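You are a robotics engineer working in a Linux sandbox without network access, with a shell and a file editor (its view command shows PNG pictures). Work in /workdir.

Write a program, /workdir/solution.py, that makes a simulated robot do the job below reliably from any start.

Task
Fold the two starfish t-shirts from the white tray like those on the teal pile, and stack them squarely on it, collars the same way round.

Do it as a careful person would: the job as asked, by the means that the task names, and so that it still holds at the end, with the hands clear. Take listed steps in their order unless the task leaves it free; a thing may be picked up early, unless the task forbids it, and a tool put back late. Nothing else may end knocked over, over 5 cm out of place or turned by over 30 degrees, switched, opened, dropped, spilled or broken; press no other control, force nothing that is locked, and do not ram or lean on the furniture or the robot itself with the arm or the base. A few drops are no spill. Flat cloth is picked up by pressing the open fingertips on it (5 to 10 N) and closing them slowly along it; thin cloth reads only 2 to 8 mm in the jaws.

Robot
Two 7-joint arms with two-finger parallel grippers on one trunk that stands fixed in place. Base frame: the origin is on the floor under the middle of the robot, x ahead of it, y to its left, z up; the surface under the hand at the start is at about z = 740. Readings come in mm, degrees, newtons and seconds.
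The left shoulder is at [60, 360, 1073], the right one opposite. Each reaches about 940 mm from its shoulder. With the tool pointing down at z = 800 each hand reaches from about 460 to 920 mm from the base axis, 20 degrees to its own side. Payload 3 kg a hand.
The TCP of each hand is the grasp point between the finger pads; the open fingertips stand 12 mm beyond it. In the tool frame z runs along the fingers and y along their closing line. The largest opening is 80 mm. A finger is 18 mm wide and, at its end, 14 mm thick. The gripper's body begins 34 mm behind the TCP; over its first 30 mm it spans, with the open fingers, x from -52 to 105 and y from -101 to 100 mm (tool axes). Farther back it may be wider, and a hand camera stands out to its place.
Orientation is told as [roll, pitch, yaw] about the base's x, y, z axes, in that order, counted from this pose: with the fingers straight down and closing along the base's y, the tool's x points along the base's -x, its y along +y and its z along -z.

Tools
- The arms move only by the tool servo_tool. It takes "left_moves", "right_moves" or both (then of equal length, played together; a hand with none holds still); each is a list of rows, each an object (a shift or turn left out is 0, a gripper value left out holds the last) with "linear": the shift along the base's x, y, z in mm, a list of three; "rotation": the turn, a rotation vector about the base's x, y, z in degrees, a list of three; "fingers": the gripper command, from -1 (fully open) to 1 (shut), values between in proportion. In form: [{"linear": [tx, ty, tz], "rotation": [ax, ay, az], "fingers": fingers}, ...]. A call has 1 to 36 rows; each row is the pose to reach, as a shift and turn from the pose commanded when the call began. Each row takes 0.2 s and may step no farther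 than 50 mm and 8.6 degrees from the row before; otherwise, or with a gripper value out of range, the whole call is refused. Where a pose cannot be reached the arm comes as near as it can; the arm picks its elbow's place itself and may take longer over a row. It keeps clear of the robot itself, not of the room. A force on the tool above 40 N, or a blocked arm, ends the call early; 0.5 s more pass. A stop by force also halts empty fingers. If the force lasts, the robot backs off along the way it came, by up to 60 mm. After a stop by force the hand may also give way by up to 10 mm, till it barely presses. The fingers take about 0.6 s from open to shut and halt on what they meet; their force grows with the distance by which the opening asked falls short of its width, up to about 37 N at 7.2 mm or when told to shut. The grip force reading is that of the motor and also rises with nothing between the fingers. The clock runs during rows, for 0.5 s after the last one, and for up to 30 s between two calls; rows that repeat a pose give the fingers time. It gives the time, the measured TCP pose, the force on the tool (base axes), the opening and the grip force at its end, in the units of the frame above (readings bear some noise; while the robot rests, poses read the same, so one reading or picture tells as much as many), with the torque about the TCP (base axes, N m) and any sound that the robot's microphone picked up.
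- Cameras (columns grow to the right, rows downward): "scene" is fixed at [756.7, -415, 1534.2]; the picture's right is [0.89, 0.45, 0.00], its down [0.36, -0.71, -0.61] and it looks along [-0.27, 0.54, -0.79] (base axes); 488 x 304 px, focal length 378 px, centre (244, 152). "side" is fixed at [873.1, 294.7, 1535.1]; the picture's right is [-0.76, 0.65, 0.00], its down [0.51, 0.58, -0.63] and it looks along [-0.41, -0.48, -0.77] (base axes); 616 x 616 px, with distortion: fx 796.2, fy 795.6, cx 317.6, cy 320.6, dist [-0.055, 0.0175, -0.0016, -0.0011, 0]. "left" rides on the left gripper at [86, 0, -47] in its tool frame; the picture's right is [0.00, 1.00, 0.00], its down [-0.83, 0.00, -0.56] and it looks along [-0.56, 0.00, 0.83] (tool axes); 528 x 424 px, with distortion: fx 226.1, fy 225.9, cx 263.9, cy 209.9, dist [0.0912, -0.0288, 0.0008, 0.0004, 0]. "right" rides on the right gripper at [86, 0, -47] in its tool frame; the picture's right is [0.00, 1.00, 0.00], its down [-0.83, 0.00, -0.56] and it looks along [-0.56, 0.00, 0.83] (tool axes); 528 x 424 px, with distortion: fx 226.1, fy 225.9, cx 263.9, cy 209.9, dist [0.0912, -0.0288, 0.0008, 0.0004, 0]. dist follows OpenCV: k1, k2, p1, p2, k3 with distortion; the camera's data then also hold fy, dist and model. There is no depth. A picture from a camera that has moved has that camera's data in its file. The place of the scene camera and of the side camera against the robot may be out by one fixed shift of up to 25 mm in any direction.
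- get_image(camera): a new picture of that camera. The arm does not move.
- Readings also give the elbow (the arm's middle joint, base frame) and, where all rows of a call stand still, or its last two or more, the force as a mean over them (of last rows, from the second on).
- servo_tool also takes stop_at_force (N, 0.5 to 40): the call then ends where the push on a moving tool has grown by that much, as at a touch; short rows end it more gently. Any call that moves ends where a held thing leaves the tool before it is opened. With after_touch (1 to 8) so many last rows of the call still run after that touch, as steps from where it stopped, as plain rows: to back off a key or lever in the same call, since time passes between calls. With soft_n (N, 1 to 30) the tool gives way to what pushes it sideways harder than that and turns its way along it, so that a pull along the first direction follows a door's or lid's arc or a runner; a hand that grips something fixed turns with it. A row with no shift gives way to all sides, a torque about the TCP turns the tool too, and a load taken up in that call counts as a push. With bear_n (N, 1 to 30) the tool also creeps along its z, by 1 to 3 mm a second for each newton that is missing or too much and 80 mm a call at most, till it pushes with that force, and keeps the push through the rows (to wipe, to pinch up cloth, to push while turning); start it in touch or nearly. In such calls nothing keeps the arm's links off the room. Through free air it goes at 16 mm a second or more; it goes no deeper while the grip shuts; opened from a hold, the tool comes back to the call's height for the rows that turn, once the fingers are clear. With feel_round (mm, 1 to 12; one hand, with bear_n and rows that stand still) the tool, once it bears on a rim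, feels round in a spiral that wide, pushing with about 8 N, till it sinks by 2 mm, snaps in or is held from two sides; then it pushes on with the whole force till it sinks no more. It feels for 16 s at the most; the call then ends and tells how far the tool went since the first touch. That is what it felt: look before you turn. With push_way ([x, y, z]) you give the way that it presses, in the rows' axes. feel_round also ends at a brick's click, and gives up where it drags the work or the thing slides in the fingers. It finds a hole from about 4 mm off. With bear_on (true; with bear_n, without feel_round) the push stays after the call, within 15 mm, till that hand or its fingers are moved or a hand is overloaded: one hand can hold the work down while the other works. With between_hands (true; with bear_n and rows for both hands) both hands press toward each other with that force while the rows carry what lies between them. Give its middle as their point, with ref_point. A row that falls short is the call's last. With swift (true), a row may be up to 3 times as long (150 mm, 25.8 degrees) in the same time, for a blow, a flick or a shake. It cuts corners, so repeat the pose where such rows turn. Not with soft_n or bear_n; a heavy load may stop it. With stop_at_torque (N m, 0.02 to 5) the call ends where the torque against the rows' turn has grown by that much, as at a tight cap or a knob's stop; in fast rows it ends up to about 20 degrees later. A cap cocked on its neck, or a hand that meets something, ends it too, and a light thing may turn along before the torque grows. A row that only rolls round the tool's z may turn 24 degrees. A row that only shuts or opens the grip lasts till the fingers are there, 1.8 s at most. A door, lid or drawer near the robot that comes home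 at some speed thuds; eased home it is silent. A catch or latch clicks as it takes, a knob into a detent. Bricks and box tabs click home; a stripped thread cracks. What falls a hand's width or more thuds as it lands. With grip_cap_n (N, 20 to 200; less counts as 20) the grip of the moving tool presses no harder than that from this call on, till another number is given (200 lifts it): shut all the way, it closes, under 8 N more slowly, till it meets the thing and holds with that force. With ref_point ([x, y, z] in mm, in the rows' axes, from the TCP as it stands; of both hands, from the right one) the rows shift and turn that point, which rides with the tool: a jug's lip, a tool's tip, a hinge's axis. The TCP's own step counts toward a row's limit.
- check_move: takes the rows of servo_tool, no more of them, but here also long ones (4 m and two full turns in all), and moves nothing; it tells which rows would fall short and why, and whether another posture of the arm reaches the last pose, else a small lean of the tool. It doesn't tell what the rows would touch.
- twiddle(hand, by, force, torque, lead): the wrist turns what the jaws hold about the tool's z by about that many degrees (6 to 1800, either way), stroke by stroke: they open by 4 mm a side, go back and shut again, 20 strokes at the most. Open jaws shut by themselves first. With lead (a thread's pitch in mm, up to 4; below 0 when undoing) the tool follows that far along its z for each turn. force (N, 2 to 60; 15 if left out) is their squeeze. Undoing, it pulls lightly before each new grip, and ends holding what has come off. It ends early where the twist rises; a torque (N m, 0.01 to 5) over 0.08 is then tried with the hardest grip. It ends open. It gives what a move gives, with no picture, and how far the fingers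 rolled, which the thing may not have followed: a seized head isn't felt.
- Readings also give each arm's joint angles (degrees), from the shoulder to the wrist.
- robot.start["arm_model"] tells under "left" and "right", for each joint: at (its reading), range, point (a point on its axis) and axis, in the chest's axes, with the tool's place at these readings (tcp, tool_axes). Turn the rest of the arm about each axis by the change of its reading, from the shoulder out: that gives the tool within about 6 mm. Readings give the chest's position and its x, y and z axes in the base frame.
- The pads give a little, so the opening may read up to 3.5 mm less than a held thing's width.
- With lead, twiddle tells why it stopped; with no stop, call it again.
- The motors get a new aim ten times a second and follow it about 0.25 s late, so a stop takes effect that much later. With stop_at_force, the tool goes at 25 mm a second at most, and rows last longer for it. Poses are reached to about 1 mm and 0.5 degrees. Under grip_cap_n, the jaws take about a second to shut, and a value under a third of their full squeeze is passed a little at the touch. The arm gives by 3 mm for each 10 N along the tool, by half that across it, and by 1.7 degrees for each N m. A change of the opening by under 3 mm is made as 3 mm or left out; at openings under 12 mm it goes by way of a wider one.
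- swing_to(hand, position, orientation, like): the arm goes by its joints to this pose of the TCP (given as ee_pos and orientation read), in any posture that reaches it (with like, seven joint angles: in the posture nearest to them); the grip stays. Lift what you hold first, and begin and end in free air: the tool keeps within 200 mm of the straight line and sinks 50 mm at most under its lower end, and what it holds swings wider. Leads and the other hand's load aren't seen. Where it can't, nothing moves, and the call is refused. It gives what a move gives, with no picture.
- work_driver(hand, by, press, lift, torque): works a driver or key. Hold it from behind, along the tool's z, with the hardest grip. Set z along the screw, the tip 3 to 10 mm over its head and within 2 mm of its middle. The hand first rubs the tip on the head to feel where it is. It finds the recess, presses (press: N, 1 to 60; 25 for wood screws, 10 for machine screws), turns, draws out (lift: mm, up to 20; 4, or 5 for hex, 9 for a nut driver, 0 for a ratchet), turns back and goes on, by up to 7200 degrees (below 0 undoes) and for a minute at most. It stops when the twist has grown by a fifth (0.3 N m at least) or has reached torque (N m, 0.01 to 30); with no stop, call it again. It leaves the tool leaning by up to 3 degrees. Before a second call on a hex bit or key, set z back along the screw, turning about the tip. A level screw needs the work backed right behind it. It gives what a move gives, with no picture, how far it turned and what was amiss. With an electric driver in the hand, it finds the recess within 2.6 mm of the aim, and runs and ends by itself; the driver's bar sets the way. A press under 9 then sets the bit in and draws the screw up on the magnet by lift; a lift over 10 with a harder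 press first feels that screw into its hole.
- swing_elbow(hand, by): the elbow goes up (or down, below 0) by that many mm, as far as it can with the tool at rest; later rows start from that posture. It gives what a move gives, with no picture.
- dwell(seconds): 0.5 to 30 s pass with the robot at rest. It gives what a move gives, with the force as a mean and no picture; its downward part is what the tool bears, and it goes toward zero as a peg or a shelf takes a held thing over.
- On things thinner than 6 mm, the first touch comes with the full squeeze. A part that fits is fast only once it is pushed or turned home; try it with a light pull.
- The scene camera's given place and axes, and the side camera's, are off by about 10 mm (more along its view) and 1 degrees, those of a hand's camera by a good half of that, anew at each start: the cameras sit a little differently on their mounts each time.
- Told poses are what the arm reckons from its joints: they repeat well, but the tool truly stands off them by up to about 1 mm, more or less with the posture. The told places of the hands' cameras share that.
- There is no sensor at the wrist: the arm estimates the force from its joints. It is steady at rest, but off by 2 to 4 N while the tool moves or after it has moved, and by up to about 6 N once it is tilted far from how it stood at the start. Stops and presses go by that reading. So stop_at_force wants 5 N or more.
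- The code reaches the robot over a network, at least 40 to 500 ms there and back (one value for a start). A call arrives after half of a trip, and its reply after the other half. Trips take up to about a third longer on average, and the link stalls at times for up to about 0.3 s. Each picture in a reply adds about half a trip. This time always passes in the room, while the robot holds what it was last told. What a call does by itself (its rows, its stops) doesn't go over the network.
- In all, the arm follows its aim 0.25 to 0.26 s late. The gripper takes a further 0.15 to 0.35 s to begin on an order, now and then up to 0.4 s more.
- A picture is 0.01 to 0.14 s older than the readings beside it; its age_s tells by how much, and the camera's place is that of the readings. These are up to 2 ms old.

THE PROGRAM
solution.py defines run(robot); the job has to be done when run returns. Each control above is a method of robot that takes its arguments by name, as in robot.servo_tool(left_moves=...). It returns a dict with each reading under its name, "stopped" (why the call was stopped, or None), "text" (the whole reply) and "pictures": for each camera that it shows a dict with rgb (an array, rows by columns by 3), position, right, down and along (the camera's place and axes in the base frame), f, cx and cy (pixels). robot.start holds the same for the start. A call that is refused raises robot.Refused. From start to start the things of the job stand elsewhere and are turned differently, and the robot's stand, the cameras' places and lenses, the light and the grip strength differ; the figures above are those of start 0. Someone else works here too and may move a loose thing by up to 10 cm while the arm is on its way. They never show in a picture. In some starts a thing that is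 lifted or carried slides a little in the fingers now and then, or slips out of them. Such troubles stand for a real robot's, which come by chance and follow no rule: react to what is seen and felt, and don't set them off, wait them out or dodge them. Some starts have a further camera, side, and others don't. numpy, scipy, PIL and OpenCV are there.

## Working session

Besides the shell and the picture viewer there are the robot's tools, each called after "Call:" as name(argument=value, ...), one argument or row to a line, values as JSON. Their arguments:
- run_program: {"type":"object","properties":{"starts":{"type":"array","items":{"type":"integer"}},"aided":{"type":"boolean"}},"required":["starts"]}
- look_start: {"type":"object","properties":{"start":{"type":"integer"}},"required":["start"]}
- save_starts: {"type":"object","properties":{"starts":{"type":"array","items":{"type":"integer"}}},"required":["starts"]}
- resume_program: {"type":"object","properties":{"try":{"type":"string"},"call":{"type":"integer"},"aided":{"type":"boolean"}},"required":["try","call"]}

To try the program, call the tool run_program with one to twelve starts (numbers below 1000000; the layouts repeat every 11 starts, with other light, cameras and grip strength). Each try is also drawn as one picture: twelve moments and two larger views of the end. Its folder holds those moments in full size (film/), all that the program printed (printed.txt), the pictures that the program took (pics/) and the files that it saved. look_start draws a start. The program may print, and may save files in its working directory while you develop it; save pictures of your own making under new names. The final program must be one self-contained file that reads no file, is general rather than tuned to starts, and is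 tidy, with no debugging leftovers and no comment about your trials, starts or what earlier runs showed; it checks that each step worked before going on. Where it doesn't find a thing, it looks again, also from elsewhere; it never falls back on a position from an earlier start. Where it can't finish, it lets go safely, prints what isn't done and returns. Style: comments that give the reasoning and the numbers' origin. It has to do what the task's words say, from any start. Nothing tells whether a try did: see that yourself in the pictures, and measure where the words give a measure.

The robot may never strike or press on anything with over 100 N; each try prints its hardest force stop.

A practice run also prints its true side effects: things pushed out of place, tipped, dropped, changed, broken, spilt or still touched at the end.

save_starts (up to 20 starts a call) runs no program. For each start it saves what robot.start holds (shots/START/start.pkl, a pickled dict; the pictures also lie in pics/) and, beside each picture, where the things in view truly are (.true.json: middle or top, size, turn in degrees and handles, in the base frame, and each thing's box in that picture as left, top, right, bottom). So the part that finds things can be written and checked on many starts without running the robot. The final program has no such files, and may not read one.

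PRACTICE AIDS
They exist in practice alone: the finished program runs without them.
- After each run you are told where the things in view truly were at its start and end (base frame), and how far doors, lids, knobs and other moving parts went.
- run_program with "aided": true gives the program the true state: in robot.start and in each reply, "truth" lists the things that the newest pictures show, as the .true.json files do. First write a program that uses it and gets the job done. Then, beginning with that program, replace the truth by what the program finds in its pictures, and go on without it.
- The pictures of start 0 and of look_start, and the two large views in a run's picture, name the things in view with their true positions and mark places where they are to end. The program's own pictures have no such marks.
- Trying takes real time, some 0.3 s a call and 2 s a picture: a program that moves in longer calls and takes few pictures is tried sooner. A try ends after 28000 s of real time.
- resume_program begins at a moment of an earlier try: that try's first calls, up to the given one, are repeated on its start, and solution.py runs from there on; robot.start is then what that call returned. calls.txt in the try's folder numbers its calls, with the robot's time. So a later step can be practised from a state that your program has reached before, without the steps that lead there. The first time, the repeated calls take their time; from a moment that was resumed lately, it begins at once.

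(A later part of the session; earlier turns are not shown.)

```bash
cd /workdir; mkdir -p tmp; python3 -c "
import cv2, numpy as np, pickle
for grp,name in (([0,1,2],'a'),([3,4,5],'b'),([6,7,8],'c'),([9,10,11],'d')):
    rows=[]
    for s in grp:
        d=pickle.load(open(f'shots/{s}/start.pkl','rb'))
        ims=[]
        for c in ['scene','side','left','right']:
            if c in d['pictures']:
                im=d['pictures'][c]['rgb'][:,:,::-1]
                im=cv2.resize(im,(int(im.shape[1]*380/im.shape[0]),380))
            else: im=np.zeros((380,380,3),np.uint8)
            ims.append(im)
        r=np.hstack(ims); r=np.pad(r,((0,0),(0,2000-r.shape[1]),(0,0)))
        rows.append(r)
    cv2.imwrite(f'tmp/sheet_{name}.png',np.vstack(rows))
for s in range(20):
    d=pickle.load(open(f'shots/{s}/start.pkl','rb'))
    print(s,d['left_ee_pos'],d['right_ee_pos'],[(c,np.round(p['position']),np.round(p['along'],2),p['f'],p['rgb'].shape) for c,p in d['pictures'].items() if c in('scene','side')], d['pictures']['right']['f'],d['pictures']['right']['rgb'].shape, d['chest position'])
"
```

```text
0 [546.2, 206.3, 1097.8] [490.7, -247.5, 1068.6] [('scene', array([ 757., -415., 1534.]), array([-0.27,  0.54, -0.79]), 378.4, (304, 488, 3)), ('side', array([ 873.,  295., 1535.]), array([-0.41, -0.48, -0.77]), 796.2, (616, 616, 3))] 226.1 (424, 528, 3) [0.2, 0.0, 1072.9]
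1 [509.3, 104.8, 1035.9] [441.5, -291.5, 1026.6] [('scene', array([ 685., -680., 1326.]), array([-0.16,  0.82, -0.55]), 417.6, (304, 488, 3)), ('side', array([ 773.,  777., 1514.]), array([-0.15, -0.84, -0.52]), 796.2, (616, 616, 3))] 226.1 (424, 528, 3) [0.1, 0.2, 1073.0]
2 [538.0, 100.7, 1091.1] [521.1, -440.8, 1050.3] [('scene', array([ 848., -496., 1540.]), array([-0.39,  0.46, -0.8 ]), 375.1, (304, 488, 3)), ('side', array([ 426.,  418., 1332.]), array([ 0.18, -0.83, -0.53]), 773.2, (616, 616, 3))] 226.1 (424, 528, 3) [-0.2, 0.2, 1073.0]
3 [509.9, 101.8, 1049.2] [524.6, -367.9, 1037.1] [('scene', array([ 906., -444., 1500.]), array([-0.45,  0.41, -0.79]), 368.0, (304, 488, 3)), ('side', array([ 896.,  186., 1500.]), array([-0.44, -0.44, -0.78]), 796.2, (616, 616, 3))] 226.1 (424, 528, 3) [0.0, -0.1, 1072.9]
4 [477.0, 271.3, 1047.0] [577.6, -229.9, 1024.4] [('scene', array([ 890.,  343., 1480.]), array([-0.44, -0.45, -0.78]), 404.3, (304, 488, 3)), ('side', array([ 568.,  848., 1594.]), array([ 0.02, -0.79, -0.61]), 796.2, (616, 616, 3))] 226.1 (424, 528, 3) [0.1, 0.2, 1073.0]
5 [493.7, 210.3, 1019.1] [595.6, -346.9, 1120.5] [('scene', array([ 342., -647., 1350.]), array([ 0.27,  0.77, -0.58]), 417.6, (304, 488, 3)), ('side', array([ 864.,  707., 1651.]), array([-0.28, -0.74, -0.61]), 796.2, (616, 616, 3))] 226.1 (424, 528, 3) [0.1, -0.0, 1072.9]
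6 [586.0, 266.6, 1011.9] [534.6, -148.4, 1104.7] [('scene', array([ 292.,  580., 1335.]), array([ 0.35, -0.8 , -0.5 ]), 417.6, (304, 488, 3)), ('side', array([ 624., -530., 1333.]), array([-0.09,  0.83, -0.55]), 750.1, (616, 616, 3))] 226.1 (424, 528, 3) [-0.0, -0.1, 1073.0]
7 [561.4, 172.7, 1078.6] [523.2, -298.2, 1040.9] [('scene', array([ 354.,  499., 1316.]), array([ 0.26, -0.83, -0.5 ]), 417.6, (304, 488, 3)), ('side', array([ 806., -626., 1315.]), array([-0.31,  0.79, -0.53]), 796.2, (616, 616, 3))] 226.1 (424, 528, 3) [0.1, 0.0, 1073.0]
8 [406.5, 58.2, 1054.3] [544.4, -362.2, 1045.0] [('scene', array([ 647.,  419., 1389.]), array([-0.13, -0.8 , -0.59]), 417.6, (304, 488, 3)), ('side', array([ 736., -707., 1388.]), array([-0.23,  0.75, -0.62]), 787.1, (616, 616, 3))] 226.1 (424, 528, 3) [0.0, -0.1, 1073.1]
9 [484.8, 235.3, 1093.4] [625.6, -248.5, 1014.2] [('scene', array([ 832.,  341., 1501.]), array([-0.37, -0.45, -0.81]), 417.6, (304, 488, 3)), ('side', array([ 142.,  729., 1571.]), array([ 0.39, -0.68, -0.62]), 796.2, (616, 616, 3))] 226.1 (424, 528, 3) [-0.1, 0.1, 1073.1]
10 [508.1, 148.9, 1089.4] [562.1, -339.1, 1055.0] [('scene', array([ 899., -358., 1515.]), array([-0.46,  0.36, -0.81]), 357.2, (304, 488, 3)), ('side', array([ 838.,  226., 1516.]), array([-0.39, -0.47, -0.79]), 796.2, (616, 616, 3))] 226.1 (424, 528, 3) [-0.0, -0.1, 1072.8]
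11 [656.5, 191.0, 1117.6] [546.7, -283.7, 1047.1] [('scene', array([ 896., -539., 1359.]), array([-0.45,  0.67, -0.59]), 385.5, (304, 488, 3)), ('side', array([ 470.,  529., 1362.]), array([ 0.11, -0.85, -0.52]), 778.1, (616, 616, 3))] 226.1 (424, 528, 3) [-0.0, 0.1, 1073.0]
12 [659.6, 120.4, 1061.1] [499.8, -354.3, 1059.3] [('scene', array([ 839., -538., 1450.]), array([-0.39,  0.58, -0.72]), 417.6, (304, 488, 3)), ('side', array([ 827.,  213., 1520.]), array([-0.25, -0.58, -0.78]), 796.2, (616, 616, 3))] 226.1 (424, 528, 3) [0.1, -0.0, 1072.9]
13 [529.1, 130.4, 1049.5] [433.3, -338.4, 1085.5] [('scene', array([ 894., -570., 1466.]), array([-0.46,  0.52, -0.72]), 390.8, (304, 488, 3)), ('side', array([ 414., -959., 1630.]), array([ 0.14,  0.72, -0.68]), 796.2, (616, 616, 3))] 226.1 (424, 528, 3) [-0.1, -0.0, 1073.0]
14 [579.5, 126.3, 1052.3] [540.4, -390.4, 1044.8] [('scene', array([ 895.,  184., 1504.]), array([-0.44, -0.44, -0.78]), 417.6, (304, 488, 3)), ('side', array([ 903., -440., 1503.]), array([-0.44,  0.42, -0.8 ]), 709.9, (616, 616, 3))] 226.1 (424, 528, 3) [-0.0, -0.1, 1072.9]
15 [551.7, 318.0, 1097.1] [575.6, -246.9, 1108.0] [('scene', array([ 865.,  400., 1514.]), array([-0.41, -0.52, -0.75]), 392.1, (304, 488, 3)), ('side', array([ 840., -462., 1417.]), array([-0.37,  0.7 , -0.61]), 796.2, (616, 616, 3))] 226.1 (424, 528, 3) [0.1, 0.2, 1073.1]
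16 [661.9, 172.3, 1070.3] [568.7, -270.3, 1059.6] [('scene', array([ 400.,  501., 1338.]), array([ 0.23, -0.83, -0.5 ]), 417.6, (304, 488, 3)), ('side', array([ 731., -600., 1336.]), array([-0.22,  0.79, -0.57]), 784.6, (616, 616, 3))] 226.1 (424, 528, 3) [-0.1, -0.0, 1073.0]
17 [466.7, 256.3, 1018.1] [512.7, -181.1, 1020.8] [('scene', array([ 803.,  370., 1518.]), array([-0.33, -0.48, -0.81]), 417.6, (304, 488, 3)), ('side', array([ 902., -196., 1518.]), array([-0.47,  0.34, -0.82]), 757.7, (616, 616, 3))] 226.1 (424, 528, 3) [0.1, 0.0, 1072.9]
18 [586.9, 210.4, 1013.5] [590.7, -316.9, 1022.2] [('scene', array([ 910.,  373., 1412.]), array([-0.46, -0.59, -0.66]), 417.6, (304, 488, 3)), ('side', array([ 890., -590., 1297.]), array([-0.41,  0.74, -0.53]), 796.2, (616, 616, 3))] 226.1 (424, 528, 3) [-0.1, 0.2, 1073.0]
19 [629.9, 151.5, 1117.4] [455.3, -316.3, 1069.8] [('scene', array([ 908., -630., 1372.]), array([-0.48,  0.65, -0.59]), 389.4, (304, 488, 3)), ('side', array([ 478.,  577., 1324.]), array([ 0.09, -0.9 , -0.43]), 796.2, (616, 616, 3))] 226.1 (424, 528, 3) [-0.2, 0.1, 1073.1]
```

View /workdir/tmp/sheet_a.png

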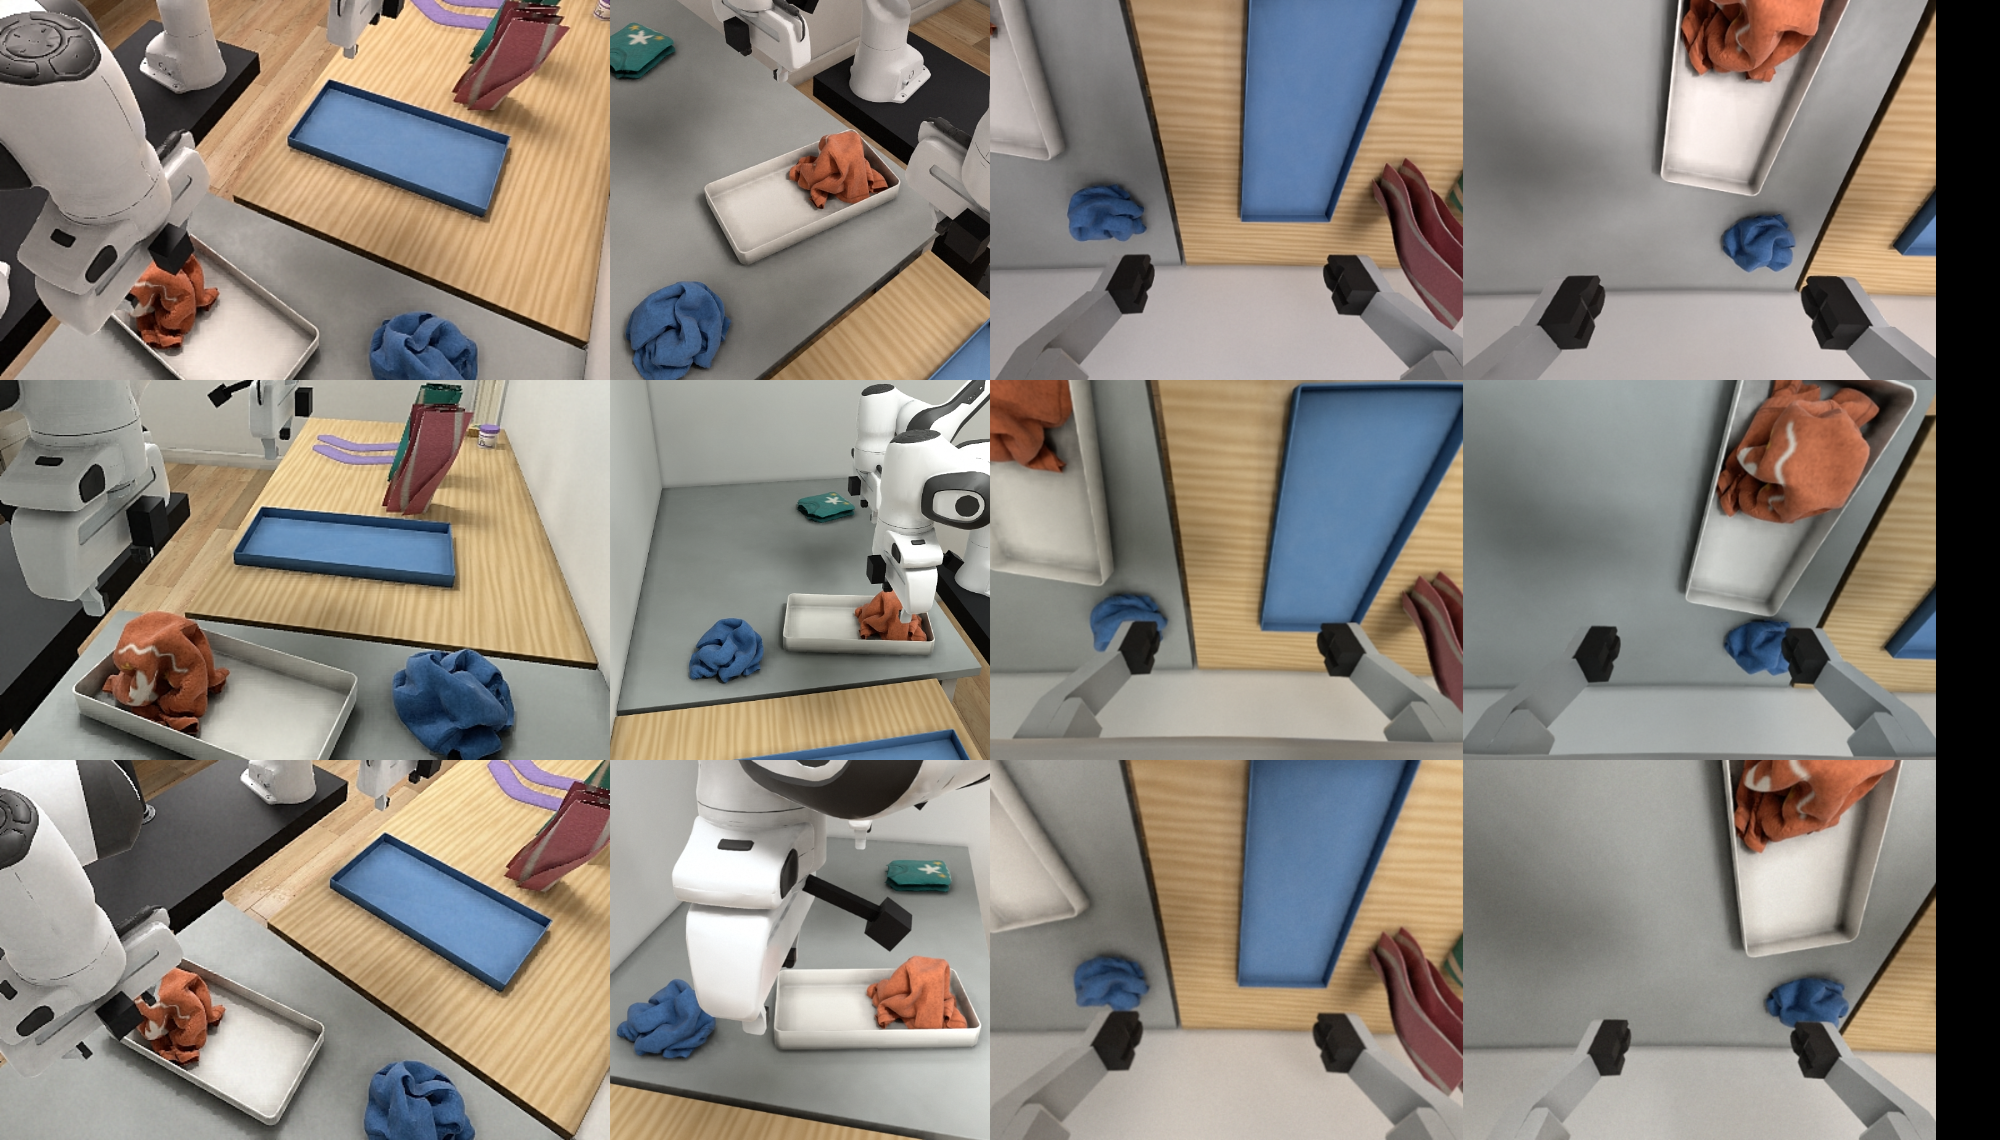

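View /workdir/tmp/sheet_b.png

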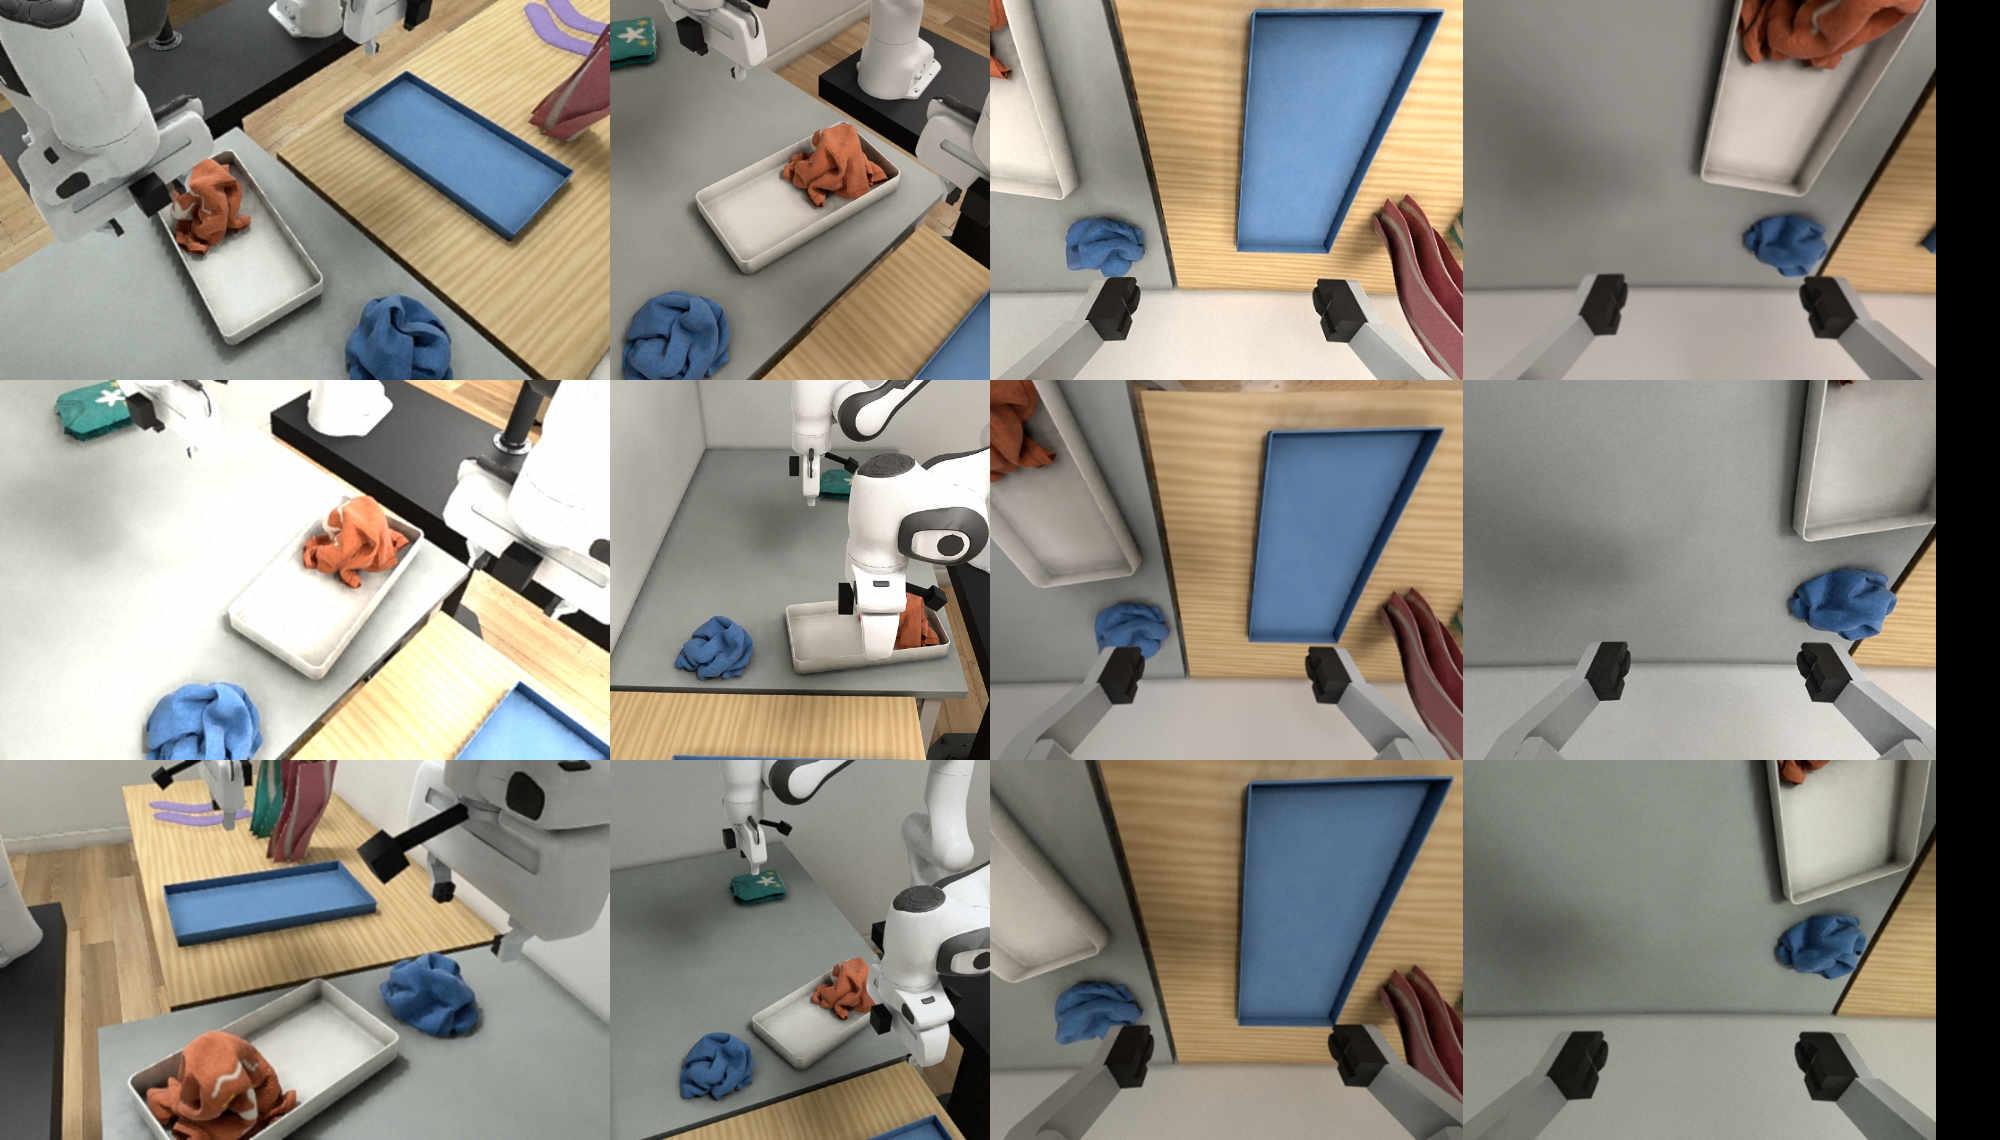

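View /workdir/tmp/sheet_c.png

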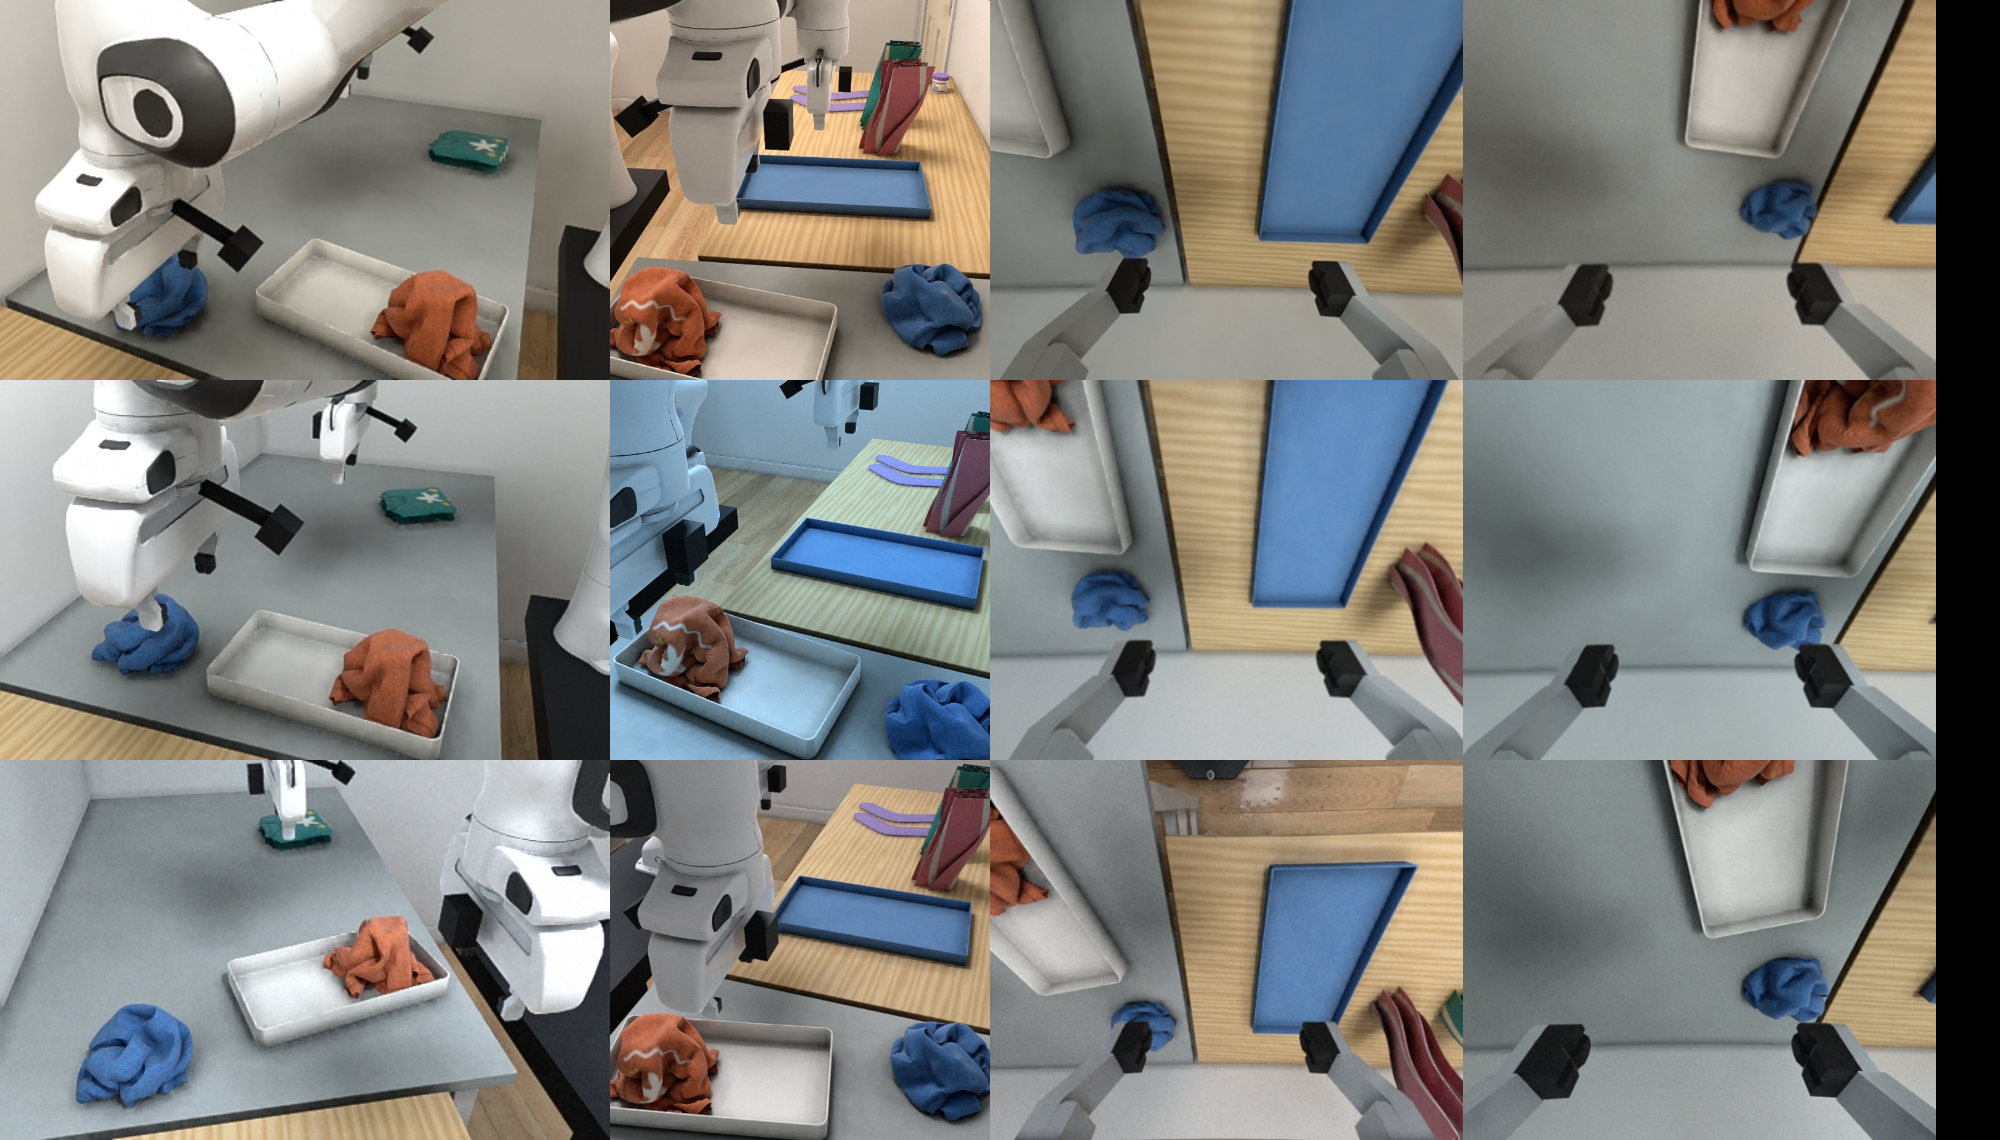

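```bash
cd /workdir; ls -R runs | head -30; python3 -c "
import numba" ; which gcc g++ cc; python3 -c "import sklearn"; python3 -c "import torch"; python3 -c "import mujoco"; pip list 2>/dev/null; python3 --version
```

```text
runs:
002_start1

runs/002_start1:
pics

runs/002_start1/pics:
000_left.json
000_left.png
000_right.json
000_right.png
000_scene.json
000_scene.png
000_side.json
000_side.png
Python 3.13.15Traceback (most recent call last):
  File "<string>", line 2, in <module>
    import numba
ModuleNotFoundError: No module named 'numba'
which: no gcc in (/usr/local/sbin:/usr/local/bin:/usr/sbin:/usr/bin:/sbin:/bin)
which: no g++ in (/usr/local/sbin:/usr/local/bin:/usr/sbin:/usr/bin:/sbin:/bin)
which: no cc in (/usr/local/sbin:/usr/local/bin:/usr/sbin:/usr/bin:/sbin:/bin)
Traceback (most recent call last):
  File "<string>", line 1, in <module>
    import sklearn
ModuleNotFoundError: No module named 'sklearn'
Traceback (most recent call last):
  File "<string>", line 1, in <module>
    import torch
ModuleNotFoundError: No module named 'torch'
```

```bash
cd /workdir; python3 -c "import mujoco; print(mujoco.__version__)"; python3 -c "
import importlib.metadata as m
print(sorted((d.metadata['Name'],d.version) for d in m.distributions()))"
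mkdir -p dev; cat > dev/base.py <<'EOF'
import time, pickle
import numpy as np, cv2
from scipy.spatial.transform import Rotation as Rot

R_DOWN = np.diag([-1.0, 1.0, -1.0])
def rot_of(rpy):
    return Rot.from_euler('xyz', rpy, degrees=True).as_matrix() @ R_DOWN
def rpy_of(R):
    return Rot.from_matrix(R @ R_DOWN.T).as_euler('xyz', degrees=True)

class Arms:
    def __init__(s, robot):
        s.r = robot; s.last = robot.start
        s.p = {h: np.array(s.last[h+'_ee_pos'], float) for h in ('left','right')}
        s.R = {h: rot_of(s.last[h+'_orientation']) for h in ('left','right')}
    def sync(s, rep):
        s.last = rep
        for h in ('left','right'):
            s.p[h] = np.array(rep[h+'_ee_pos'], float); s.R[h] = rot_of(rep[h+'_orientation'])
        return rep
    def go(s, h, p=None, R=None, fingers=None, step=45, **kw):
        p = s.p[h] if p is None else np.array(p, float); R = s.R[h] if R is None else R
        d = p - s.p[h]; rv = Rot.from_matrix(R @ s.R[h].T).as_rotvec(degrees=True)
        n = max(1, int(np.ceil(max(np.linalg.norm(d)/step, np.linalg.norm(rv)/8))))
        rows = []
        for i in range(1, n+1):
            row = dict(linear=list(d*i/n), rotation=list(rv*i/n))
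            if fingers is not None: row['fingers'] = fingers
            rows.append(row)
        t=time.time()
        rep = s.r.servo_tool(**{h+'_moves': rows}, **kw)
        print('go', h, n, 'rows', round(time.time()-t,1), 's real; t', rep['time_s'], rep[h+'_ee_pos'], rep[h+'_orientation'], rep[h+'_wrist_force'], rep['stopped'], list(rep.get('pictures',{})))
        return s.sync(rep)
EOF
cat dev/base.py > solution.py; cat >> solution.py <<'EOF'
def run(robot):
    A = Arms(robot)
    print([m for m in dir(robot) if not m.startswith('_')])
    rep = A.go('right', [450,-600,1150], rot_of([0,0,0]))
    print(rep['text'])
    rep = A.go('right', [450,-600,1150], rot_of([0,34,0]))
    t=time.time(); rep = robot.get_image(camera='right'); print('img', time.time()-t); print(rep.keys()); print(rep['text']); print(rep.get('truth'))
    rep = A.go('right', [400,-850,1100], rot_of([0,34,0]))
    rep = robot.get_image(camera='right'); print(rep.get('truth'))
    rep = A.go('right', [400,-900,900], rot_of([0,34,0]))
    rep = robot.get_image(camera='right'); print(rep.get('truth'))
EOF
```

```text
3.10.0
[('PyOpenGL', '3.1.10'), ('absl-py', '2.2.2'), ('etils', '1.12.0'), ('fsspec', '2024.12.0'), ('glfw', '2.10.0'), ('importlib_resources', '6.4.4'), ('mujoco', '3.10.0'), ('numpy', '2.3.5'), ('opencv-python-headless', '4.12.0.88'), ('pillow', '12.3.0'), ('scipy', '1.16.1'), ('typing_extensions', '4.15.0'), ('zipp', '3.21.0')]
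```

Call:
run_program(
  starts=[0],
  aided=true,
)

```text
start 0: the program ran to its end; ended at 10 s after 7 calls; force stops 0; side effects: none; picture: runs/003_start0/film.png
truly, at the start (base frame, mm): orange t-shirt middle [366.0, -182.0, 780.0], its own corners (two of the hem, then the upper outer ends) [[451.0, -178.0, 751.0], [374.0, -150.0, 746.0], [308.0, -102.0, 747.0], [383.0, -265.0, 751.0]], the middle of its top edge [281.0, -203.0, 755.0], 19% lying open; blue t-shirt middle [805.0, -101.0, 770.0], its own corners (two of the hem, then the upper outer ends) [[844.0, -67.0, 742.0], [849.0, -128.0, 741.0], [840.0, -174.0, 741.0], [767.0, -81.0, 741.0]], the middle of its top edge [834.0, -152.0, 768.0], 20% lying open; t-shirt tray middle [452.0, -193.0, 762.0], turned -102.0 degrees; blue gift tray middle [608.0, 340.0, 755.0], turned -90.0 degrees
truly, at the end (base frame, mm): orange t-shirt middle [366.0, -182.0, 780.0], its own corners (two of the hem, then the upper outer ends) [[451.0, -178.0, 751.0], [374.0, -150.0, 746.0], [308.0, -102.0, 747.0], [383.0, -265.0, 751.0]], the middle of its top edge [281.0, -203.0, 755.0], 19% lying open; blue t-shirt middle [805.0, -101.0, 770.0], its own corners (two of the hem, then the upper outer ends) [[844.0, -67.0, 742.0], [849.0, -128.0, 741.0], [840.0, -174.0, 741.0], [767.0, -81.0, 741.0]], the middle of its top edge [834.0, -152.0, 768.0], 20% lying open; folded teal t-shirt middle [480.0, -884.0, 770.0], turned -74.0 degrees; folded teal t-shirt middle [481.0, -878.0, 750.0], turned -75.0 degrees; blue gift tray middle [608.0, 340.0, 755.0], turned -90.0 degrees
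, 770.0]}]
go right 6 rows 2.2 s real; t 6.9 [398.9, -851.6, 1099.1] [0.1, 33.9, 0.0] [1.1, 1.5, 0.1] None []
[{'name': 'orange t-shirt', 'centre': [366.0, -182.0, 780.0], 'corners': [[282.0, -212.0, 754.0], [411.0, -269.0, 748.0], [454.0, -145.0, 759.0], [311.0, -88.0, 763.0]], 'top_z': 861.0, 'own_corners': [[451.0, -178.0, 751.0], [374.0, -150.0, 746.0], [308.0, -102.0, 747.0], [383.0, -265.0, 751.0]], 'lies_open': 0.19, 'neck': [281.0, -203.0, 755.0]}, {'name': 'blue t-shirt', 'centre': [805.0, -101.0, 770.0], 'corners': [[732.0, -139.0, 772.0], [851.0, -181.0, 745.0], [879.0, -30.0, 744.0], [756.0, -38.0, 748.0]], 'top_z': 840.0, 'own_corners': [[844.0, -67.0, 742.0], [849.0, -128.0, 741.0], [840.0, -174.0, 741.0], [767.0, -81.0, 741.0]], 'lies_open': 0.2, 'neck': [834.0, -152.0, 768.0]}, {'name': 'folded teal t-shirt', 'centre': [480.0, -884.0, 770.0], 'size': [180.0, 199.0, 20.0], 'yaw': -74.0, 'tilt': 0, 'foot_top_z': [760.0, 781.0]}, {'name': 'folded teal t-shirt', 'centre': [481.0, -878.0, 750.0], 'size': [180.0, 199.0, 20.0], 'yaw': -75.0, 'tilt': 0, 'foot_top_z': [737.0, 762.0]}, {'name': 'blue gift tray', 'centre': [608.0, 340.0, 755.0], 'size': [220.0, 440.0, 30.0], 'yaw': -90.0, 'tilt': 0, 'foot_top_z': [740.0, 770.0]}]
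go right 5 rows 2.1 s real; t 9.1 [401.1, -898.9, 900.5] [-0.1, 34.4, -0.2] [0.7, 1.8, 1.2] None []
[{'name': 'orange t-shirt', 'centre': [366.0, -182.0, 780.0], 'corners': [[282.0, -212.0, 754.0], [411.0, -269.0, 748.0], [454.0, -145.0, 759.0], [311.0, -88.0, 763.0]], 'top_z': 861.0, 'own_corners': [[451.0, -178.0, 751.0], [374.0, -150.0, 746.0], [308.0, -102.0, 747.0], [383.0, -265.0, 751.0]], 'lies_open': 0.19, 'neck': [281.0, -203.0, 755.0]}, {'name': 'blue t-shirt', 'centre': [805.0, -101.0, 770.0], 'corners': [[732.0, -139.0, 772.0], [851.0, -181.0, 745.0], [879.0, -30.0, 744.0], [756.0, -38.0, 748.0]], 'top_z': 840.0, 'own_corners': [[844.0, -67.0, 742.0], [849.0, -128.0, 741.0], [840.0, -174.0, 741.0], [767.0, -81.0, 741.0]], 'lies_open': 0.2, 'neck': [834.0, -152.0, 768.0]}, {'name': 'folded teal t-shirt', 'centre': [480.0, -884.0, 770.0], 'size': [180.0, 199.0, 20.0], 'yaw': -74.0, 'tilt': 0, 'foot_top_z': [760.0, 781.0]}, {'name': 'folded teal t-shirt', 'centre': [481.0, -878.0, 750.0], 'size': [180.0, 199.0, 20.0], 'yaw': -75.0, 'tilt': 0, 'foot_top_z': [737.0, 762.0]}, {'name': 'blue gift tray', 'centre': [608.0, 340.0, 755.0], 'size': [220.0, 440.0, 30.0], 'yaw': -90.0, 'tilt': 0, 'foot_top_z': [740.0, 770.0]}]
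```

```bash
cd /workdir; ls -R runs/003_start0; cut -c1-400 runs/003_start0/printed.txt; cat runs/003_start0/calls.txt | cut -c1-200
```

```text
runs/003_start0:
calls.txt
film
film.png
pics
printed.txt
solution.py

runs/003_start0/film:
00_0s.png
01_0s.png
02_0s.png
03_7s.png
04_7s.png
05_7s.png
06_7s.png
07_7s.png
08_7s.png
09_10s.png
10_10s.png
11_10s.png

runs/003_start0/pics:
000_left.json
000_left.png
000_right.json
000_right.png
000_scene.json
000_scene.png
000_side.json
000_side.png
003_right.json
003_right.png
006_right.json
006_right.png
008_right.json
008_right.png
['Refused', 'start']
go right 9 rows 2.7 s real; t 2.6 [449.6, -600.5, 1149.9] [0.1, 0.0, 0.0] [-0.8, 0.3, -0.5] None []
time_s: 2.6
left_ee_pos: [546.2, 206.0, 1097.8]
left_orientation: [0.0, 0.0, 0.1]
left_wrist_force: [0.1, 0.3, 0.5]
left_ft_torque: [-0.05, 0.04, -0.04]
left_finger_gap: 79.9
left_finger_force: 0.1
left_joint angles: [11.7, -7.6, 5.6, 123.3, 0.8, 64.3, 17.0]
left_elbow: [96.9, 343.9, 1397.0]
right_ee_pos: [449.6, -600.5, 1149.9]
right_orientation: [0.1, 0.0, 0.0]
right_wrist_force: [-0.8, 0.3, -0.5]
right_ft_torque: [-0.24, 0.05, 0.02]
right_finger_gap: 79.9
right_finger_force: 0.0
right_joint angles: [-9.7, -19.4, -19.5, 126.4, -6.6, 72.2, -26.1]
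right_elbow: [24.0, -382.0, 1397.0]
right joints allow a turn about the tool's z of: [150.0, -230.0]
chest position: [0.2, -0.2, 1072.9]
chest axes: [[1.0, -0.0001, 0.0], [0.0001, 1.0, 0.0001], [0.0, -0.0001, 1.0]]
go right 5 rows 2.1 s real; t 4.4 [450.6, -599.2, 1150.9] [0.0, 33.8, 0.0] [-1.6, 0.8, -0.4] None []
img 1.3837907314300537
dict_keys(['stopped', 'text', 'taken', 'truth', 'pictures'])
taken
[{'name': 'orange t-shirt', 'centre': [366.0, -182.0, 780.0], 'corners': [[282.0, -212.0, 754.0], [411.0, -269.0, 748.0], [454.0, -145.0, 759.0], [311.0, -88.0, 763.0]], 'top_z': 861.0, 'own_corners': [[451.0, -178.0, 751.0], [374.0, -150.0, 746.0], [308.0, -102.0, 747.0], [383.0, -265.0, 751.0]], 'lies_open': 0.19, 'neck': [281.0, -203.0, 755.0]}, {'name': 'blue t-shirt', 'centre': [805.0, -101.0
go right 6 rows 2.2 s real; t 6.9 [398.9, -851.6, 1099.1] [0.1, 33.9, 0.0] [1.1, 1.5, 0.1] None []
[{'name': 'orange t-shirt', 'centre': [366.0, -182.0, 780.0], 'corners': [[282.0, -212.0, 754.0], [411.0, -269.0, 748.0], [454.0, -145.0, 759.0], [311.0, -88.0, 763.0]], 'top_z': 861.0, 'own_corners': [[451.0, -178.0, 751.0], [374.0, -150.0, 746.0], [308.0, -102.0, 747.0], [383.0, -265.0, 751.0]], 'lies_open': 0.19, 'neck': [281.0, -203.0, 755.0]}, {'name': 'blue t-shirt', 'centre': [805.0, -101.0
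go right 5 rows 2.1 s real; t 9.1 [401.1, -898.9, 900.5] [-0.1, 34.4, -0.2] [0.7, 1.8, 1.2] None []
[{'name': 'orange t-shirt', 'centre': [366.0, -182.0, 780.0], 'corners': [[282.0, -212.0, 754.0], [411.0, -269.0, 748.0], [454.0, -145.0, 759.0], [311.0, -88.0, 763.0]], 'top_z': 861.0, 'own_corners': [[451.0, -178.0, 751.0], [374.0, -150.0, 746.0], [308.0, -102.0, 747.0], [383.0, -265.0, 751.0]], 'lies_open': 0.19, 'neck': [281.0, -203.0, 755.0]}, {'name': 'blue t-shirt', 'centre': [805.0, -101.0
1 2.6 s servo_tool
2 4.4 s servo_tool
3 4.6 s get_image
4 6.9 s servo_tool
5 7.1 s get_image
6 9.1 s servo_tool
7 9.3 s get_image
```

View /workdir/runs/003_start0/film.png

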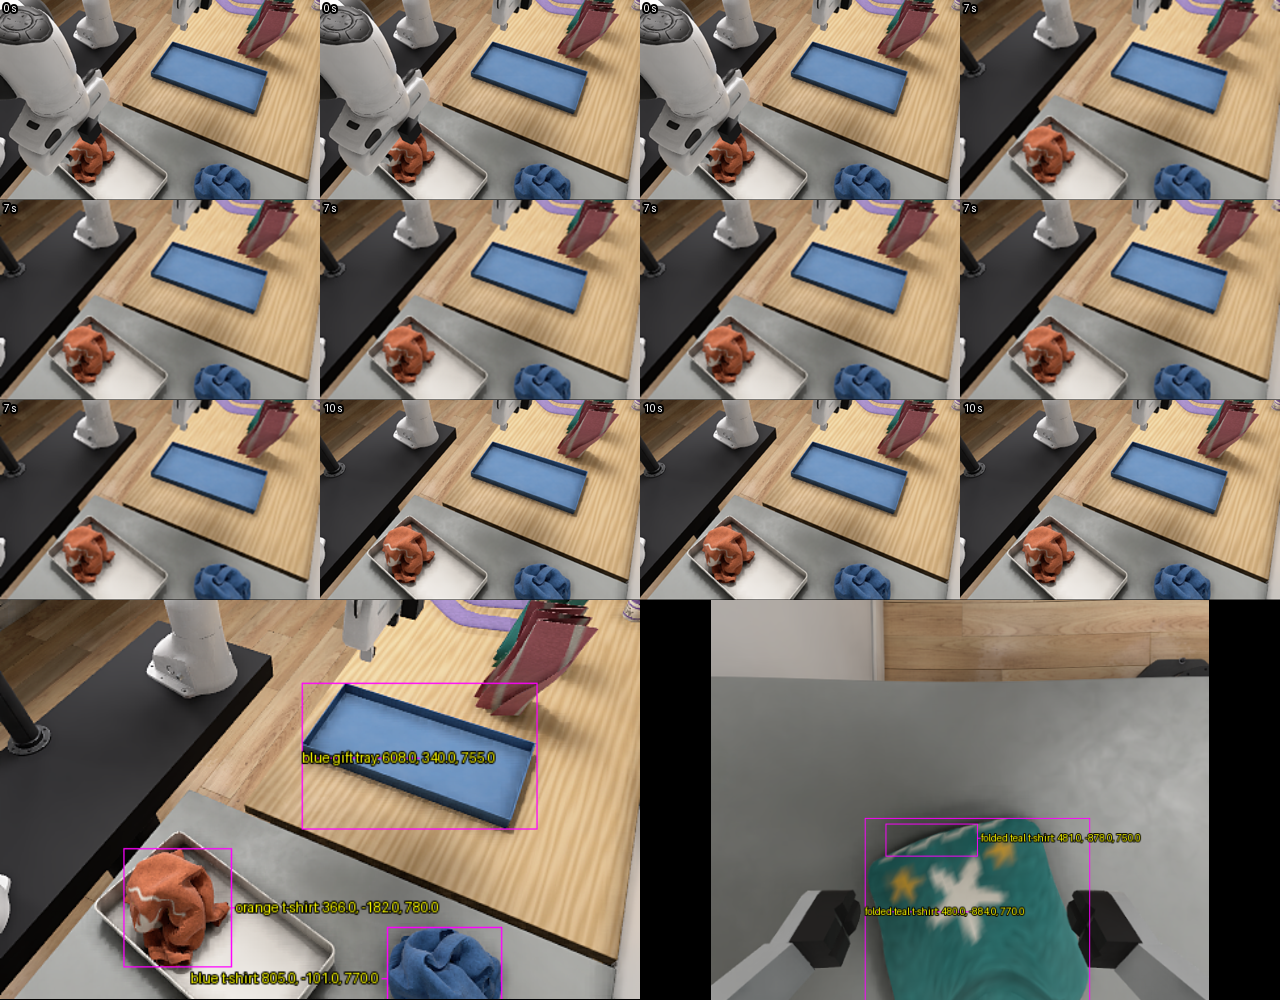

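```bash
cd /workdir; python3 -c "
import cv2, numpy as np
ims=[cv2.imread(f'runs/003_start0/pics/{n}_right.png') for n in ('003','006','008')]
cv2.imwrite('tmp/a.png',np.hstack([cv2.resize(i,None,fx=1.25,fy=1.25,interpolation=cv2.INTER_CUBIC) for i in ims]))
"; cat runs/003_start0/pics/006_right.json
```

```text
{"position": [354.6, -849.9, 1186.2], "right": [0.0007, 1.0, -0.0023], "down": [1.0, -0.0007, -0.0022], "along": [-0.0022, -0.0023, -1.0], "f": 226.1, "cx": 263.9, "cy": 209.9, "fy": 225.9, "dist": [0.0912, -0.0288, 0.0008, 0.0004, 0], "model": "radial", "age_s": 0.02}
```

View /workdir/tmp/a.png

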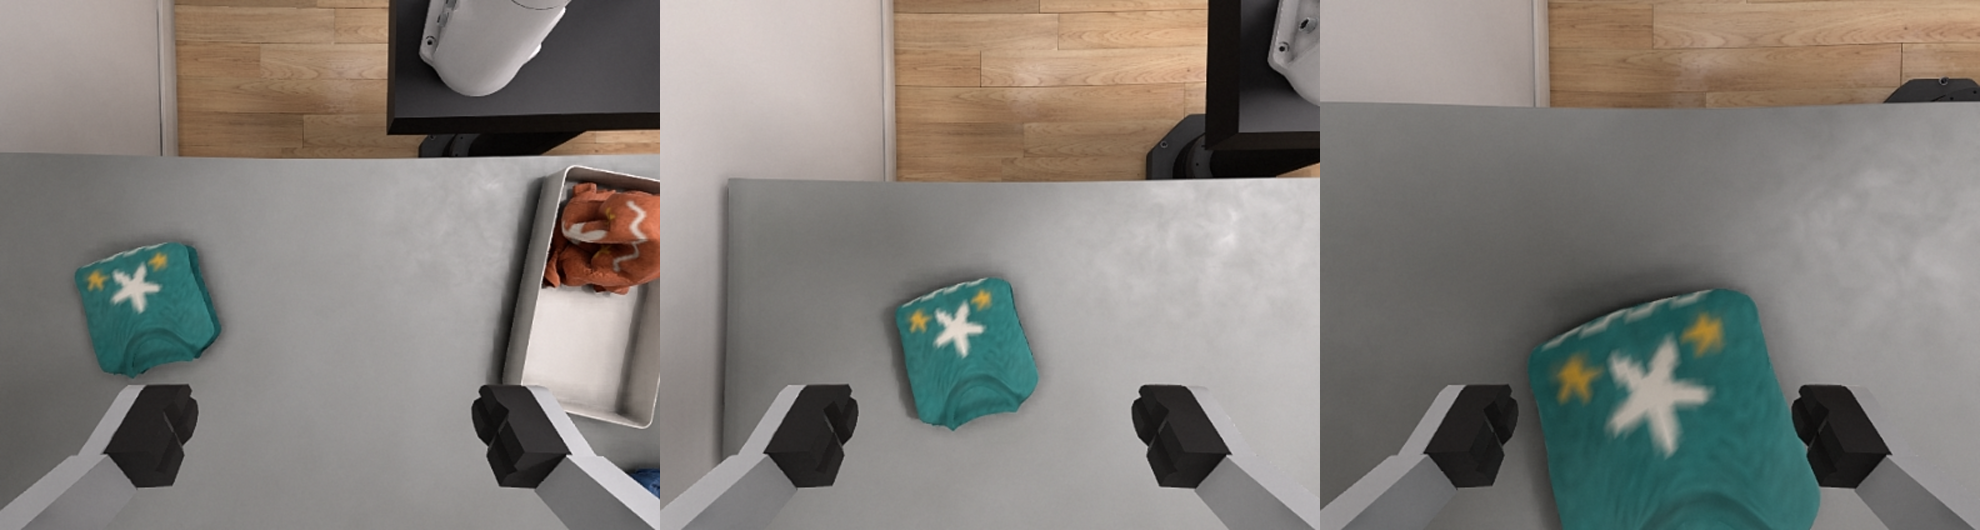

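```bash
cd /workdir; cat >> dev/base.py <<'EOF'
    def grip(s, h, f, n=1, **kw):
        t=time.time()
        rep = s.r.servo_tool(**{h+'_moves': [dict(fingers=f)]*n}, **kw)
        print('grip', h, f, round(time.time()-t,1), 's real; t', rep['time_s'], 'gap', rep[h+'_finger_gap'], rep[h+'_finger_force'], rep[h+'_ee_pos'], rep[h+'_wrist_force'], rep['stopped'])
        return s.sync(rep)
    def pic(s, c):
        rep = s.r.get_image(camera=c)
        for o in rep.get('truth') or []:
            if 'own_corners' in o: print('   ', o['name'], o['centre'], o['own_corners'], o['neck'], o['lies_open'], o['top_z'])
        return rep['pictures'][c]
EOF
cat dev/base.py > solution.py; cat >> solution.py <<'EOF'
def run(robot):
    A = Arms(robot)
    A.go('right', [370,-182,1000], rot_of([0,0,0]))
    A.go('right', [370,-182,815])
    A.grip('right', 1)
    A.go('right', [450,-182,1300])
    A.pic('side')
    A.go('left', [450,250,1100], rot_of([0,0,-90]))
    A.go('left', [450,200,1100], rot_of([0,-56,-90]))
    A.pic('left')
    A.go('right', R=rot_of([0,0,90]))
    A.pic('left')
    A.go('right', [550,-400,1300], rot_of([0,0,0]))
    A.go('right', [550,-400,1150])
    A.go('right', [550,-700,790])
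    A.grip('right', -1)
    A.go('right', [500,-550,1150], rot_of([0,34,0]))
    A.pic('right')
EOF
```

```text
(no output)
```

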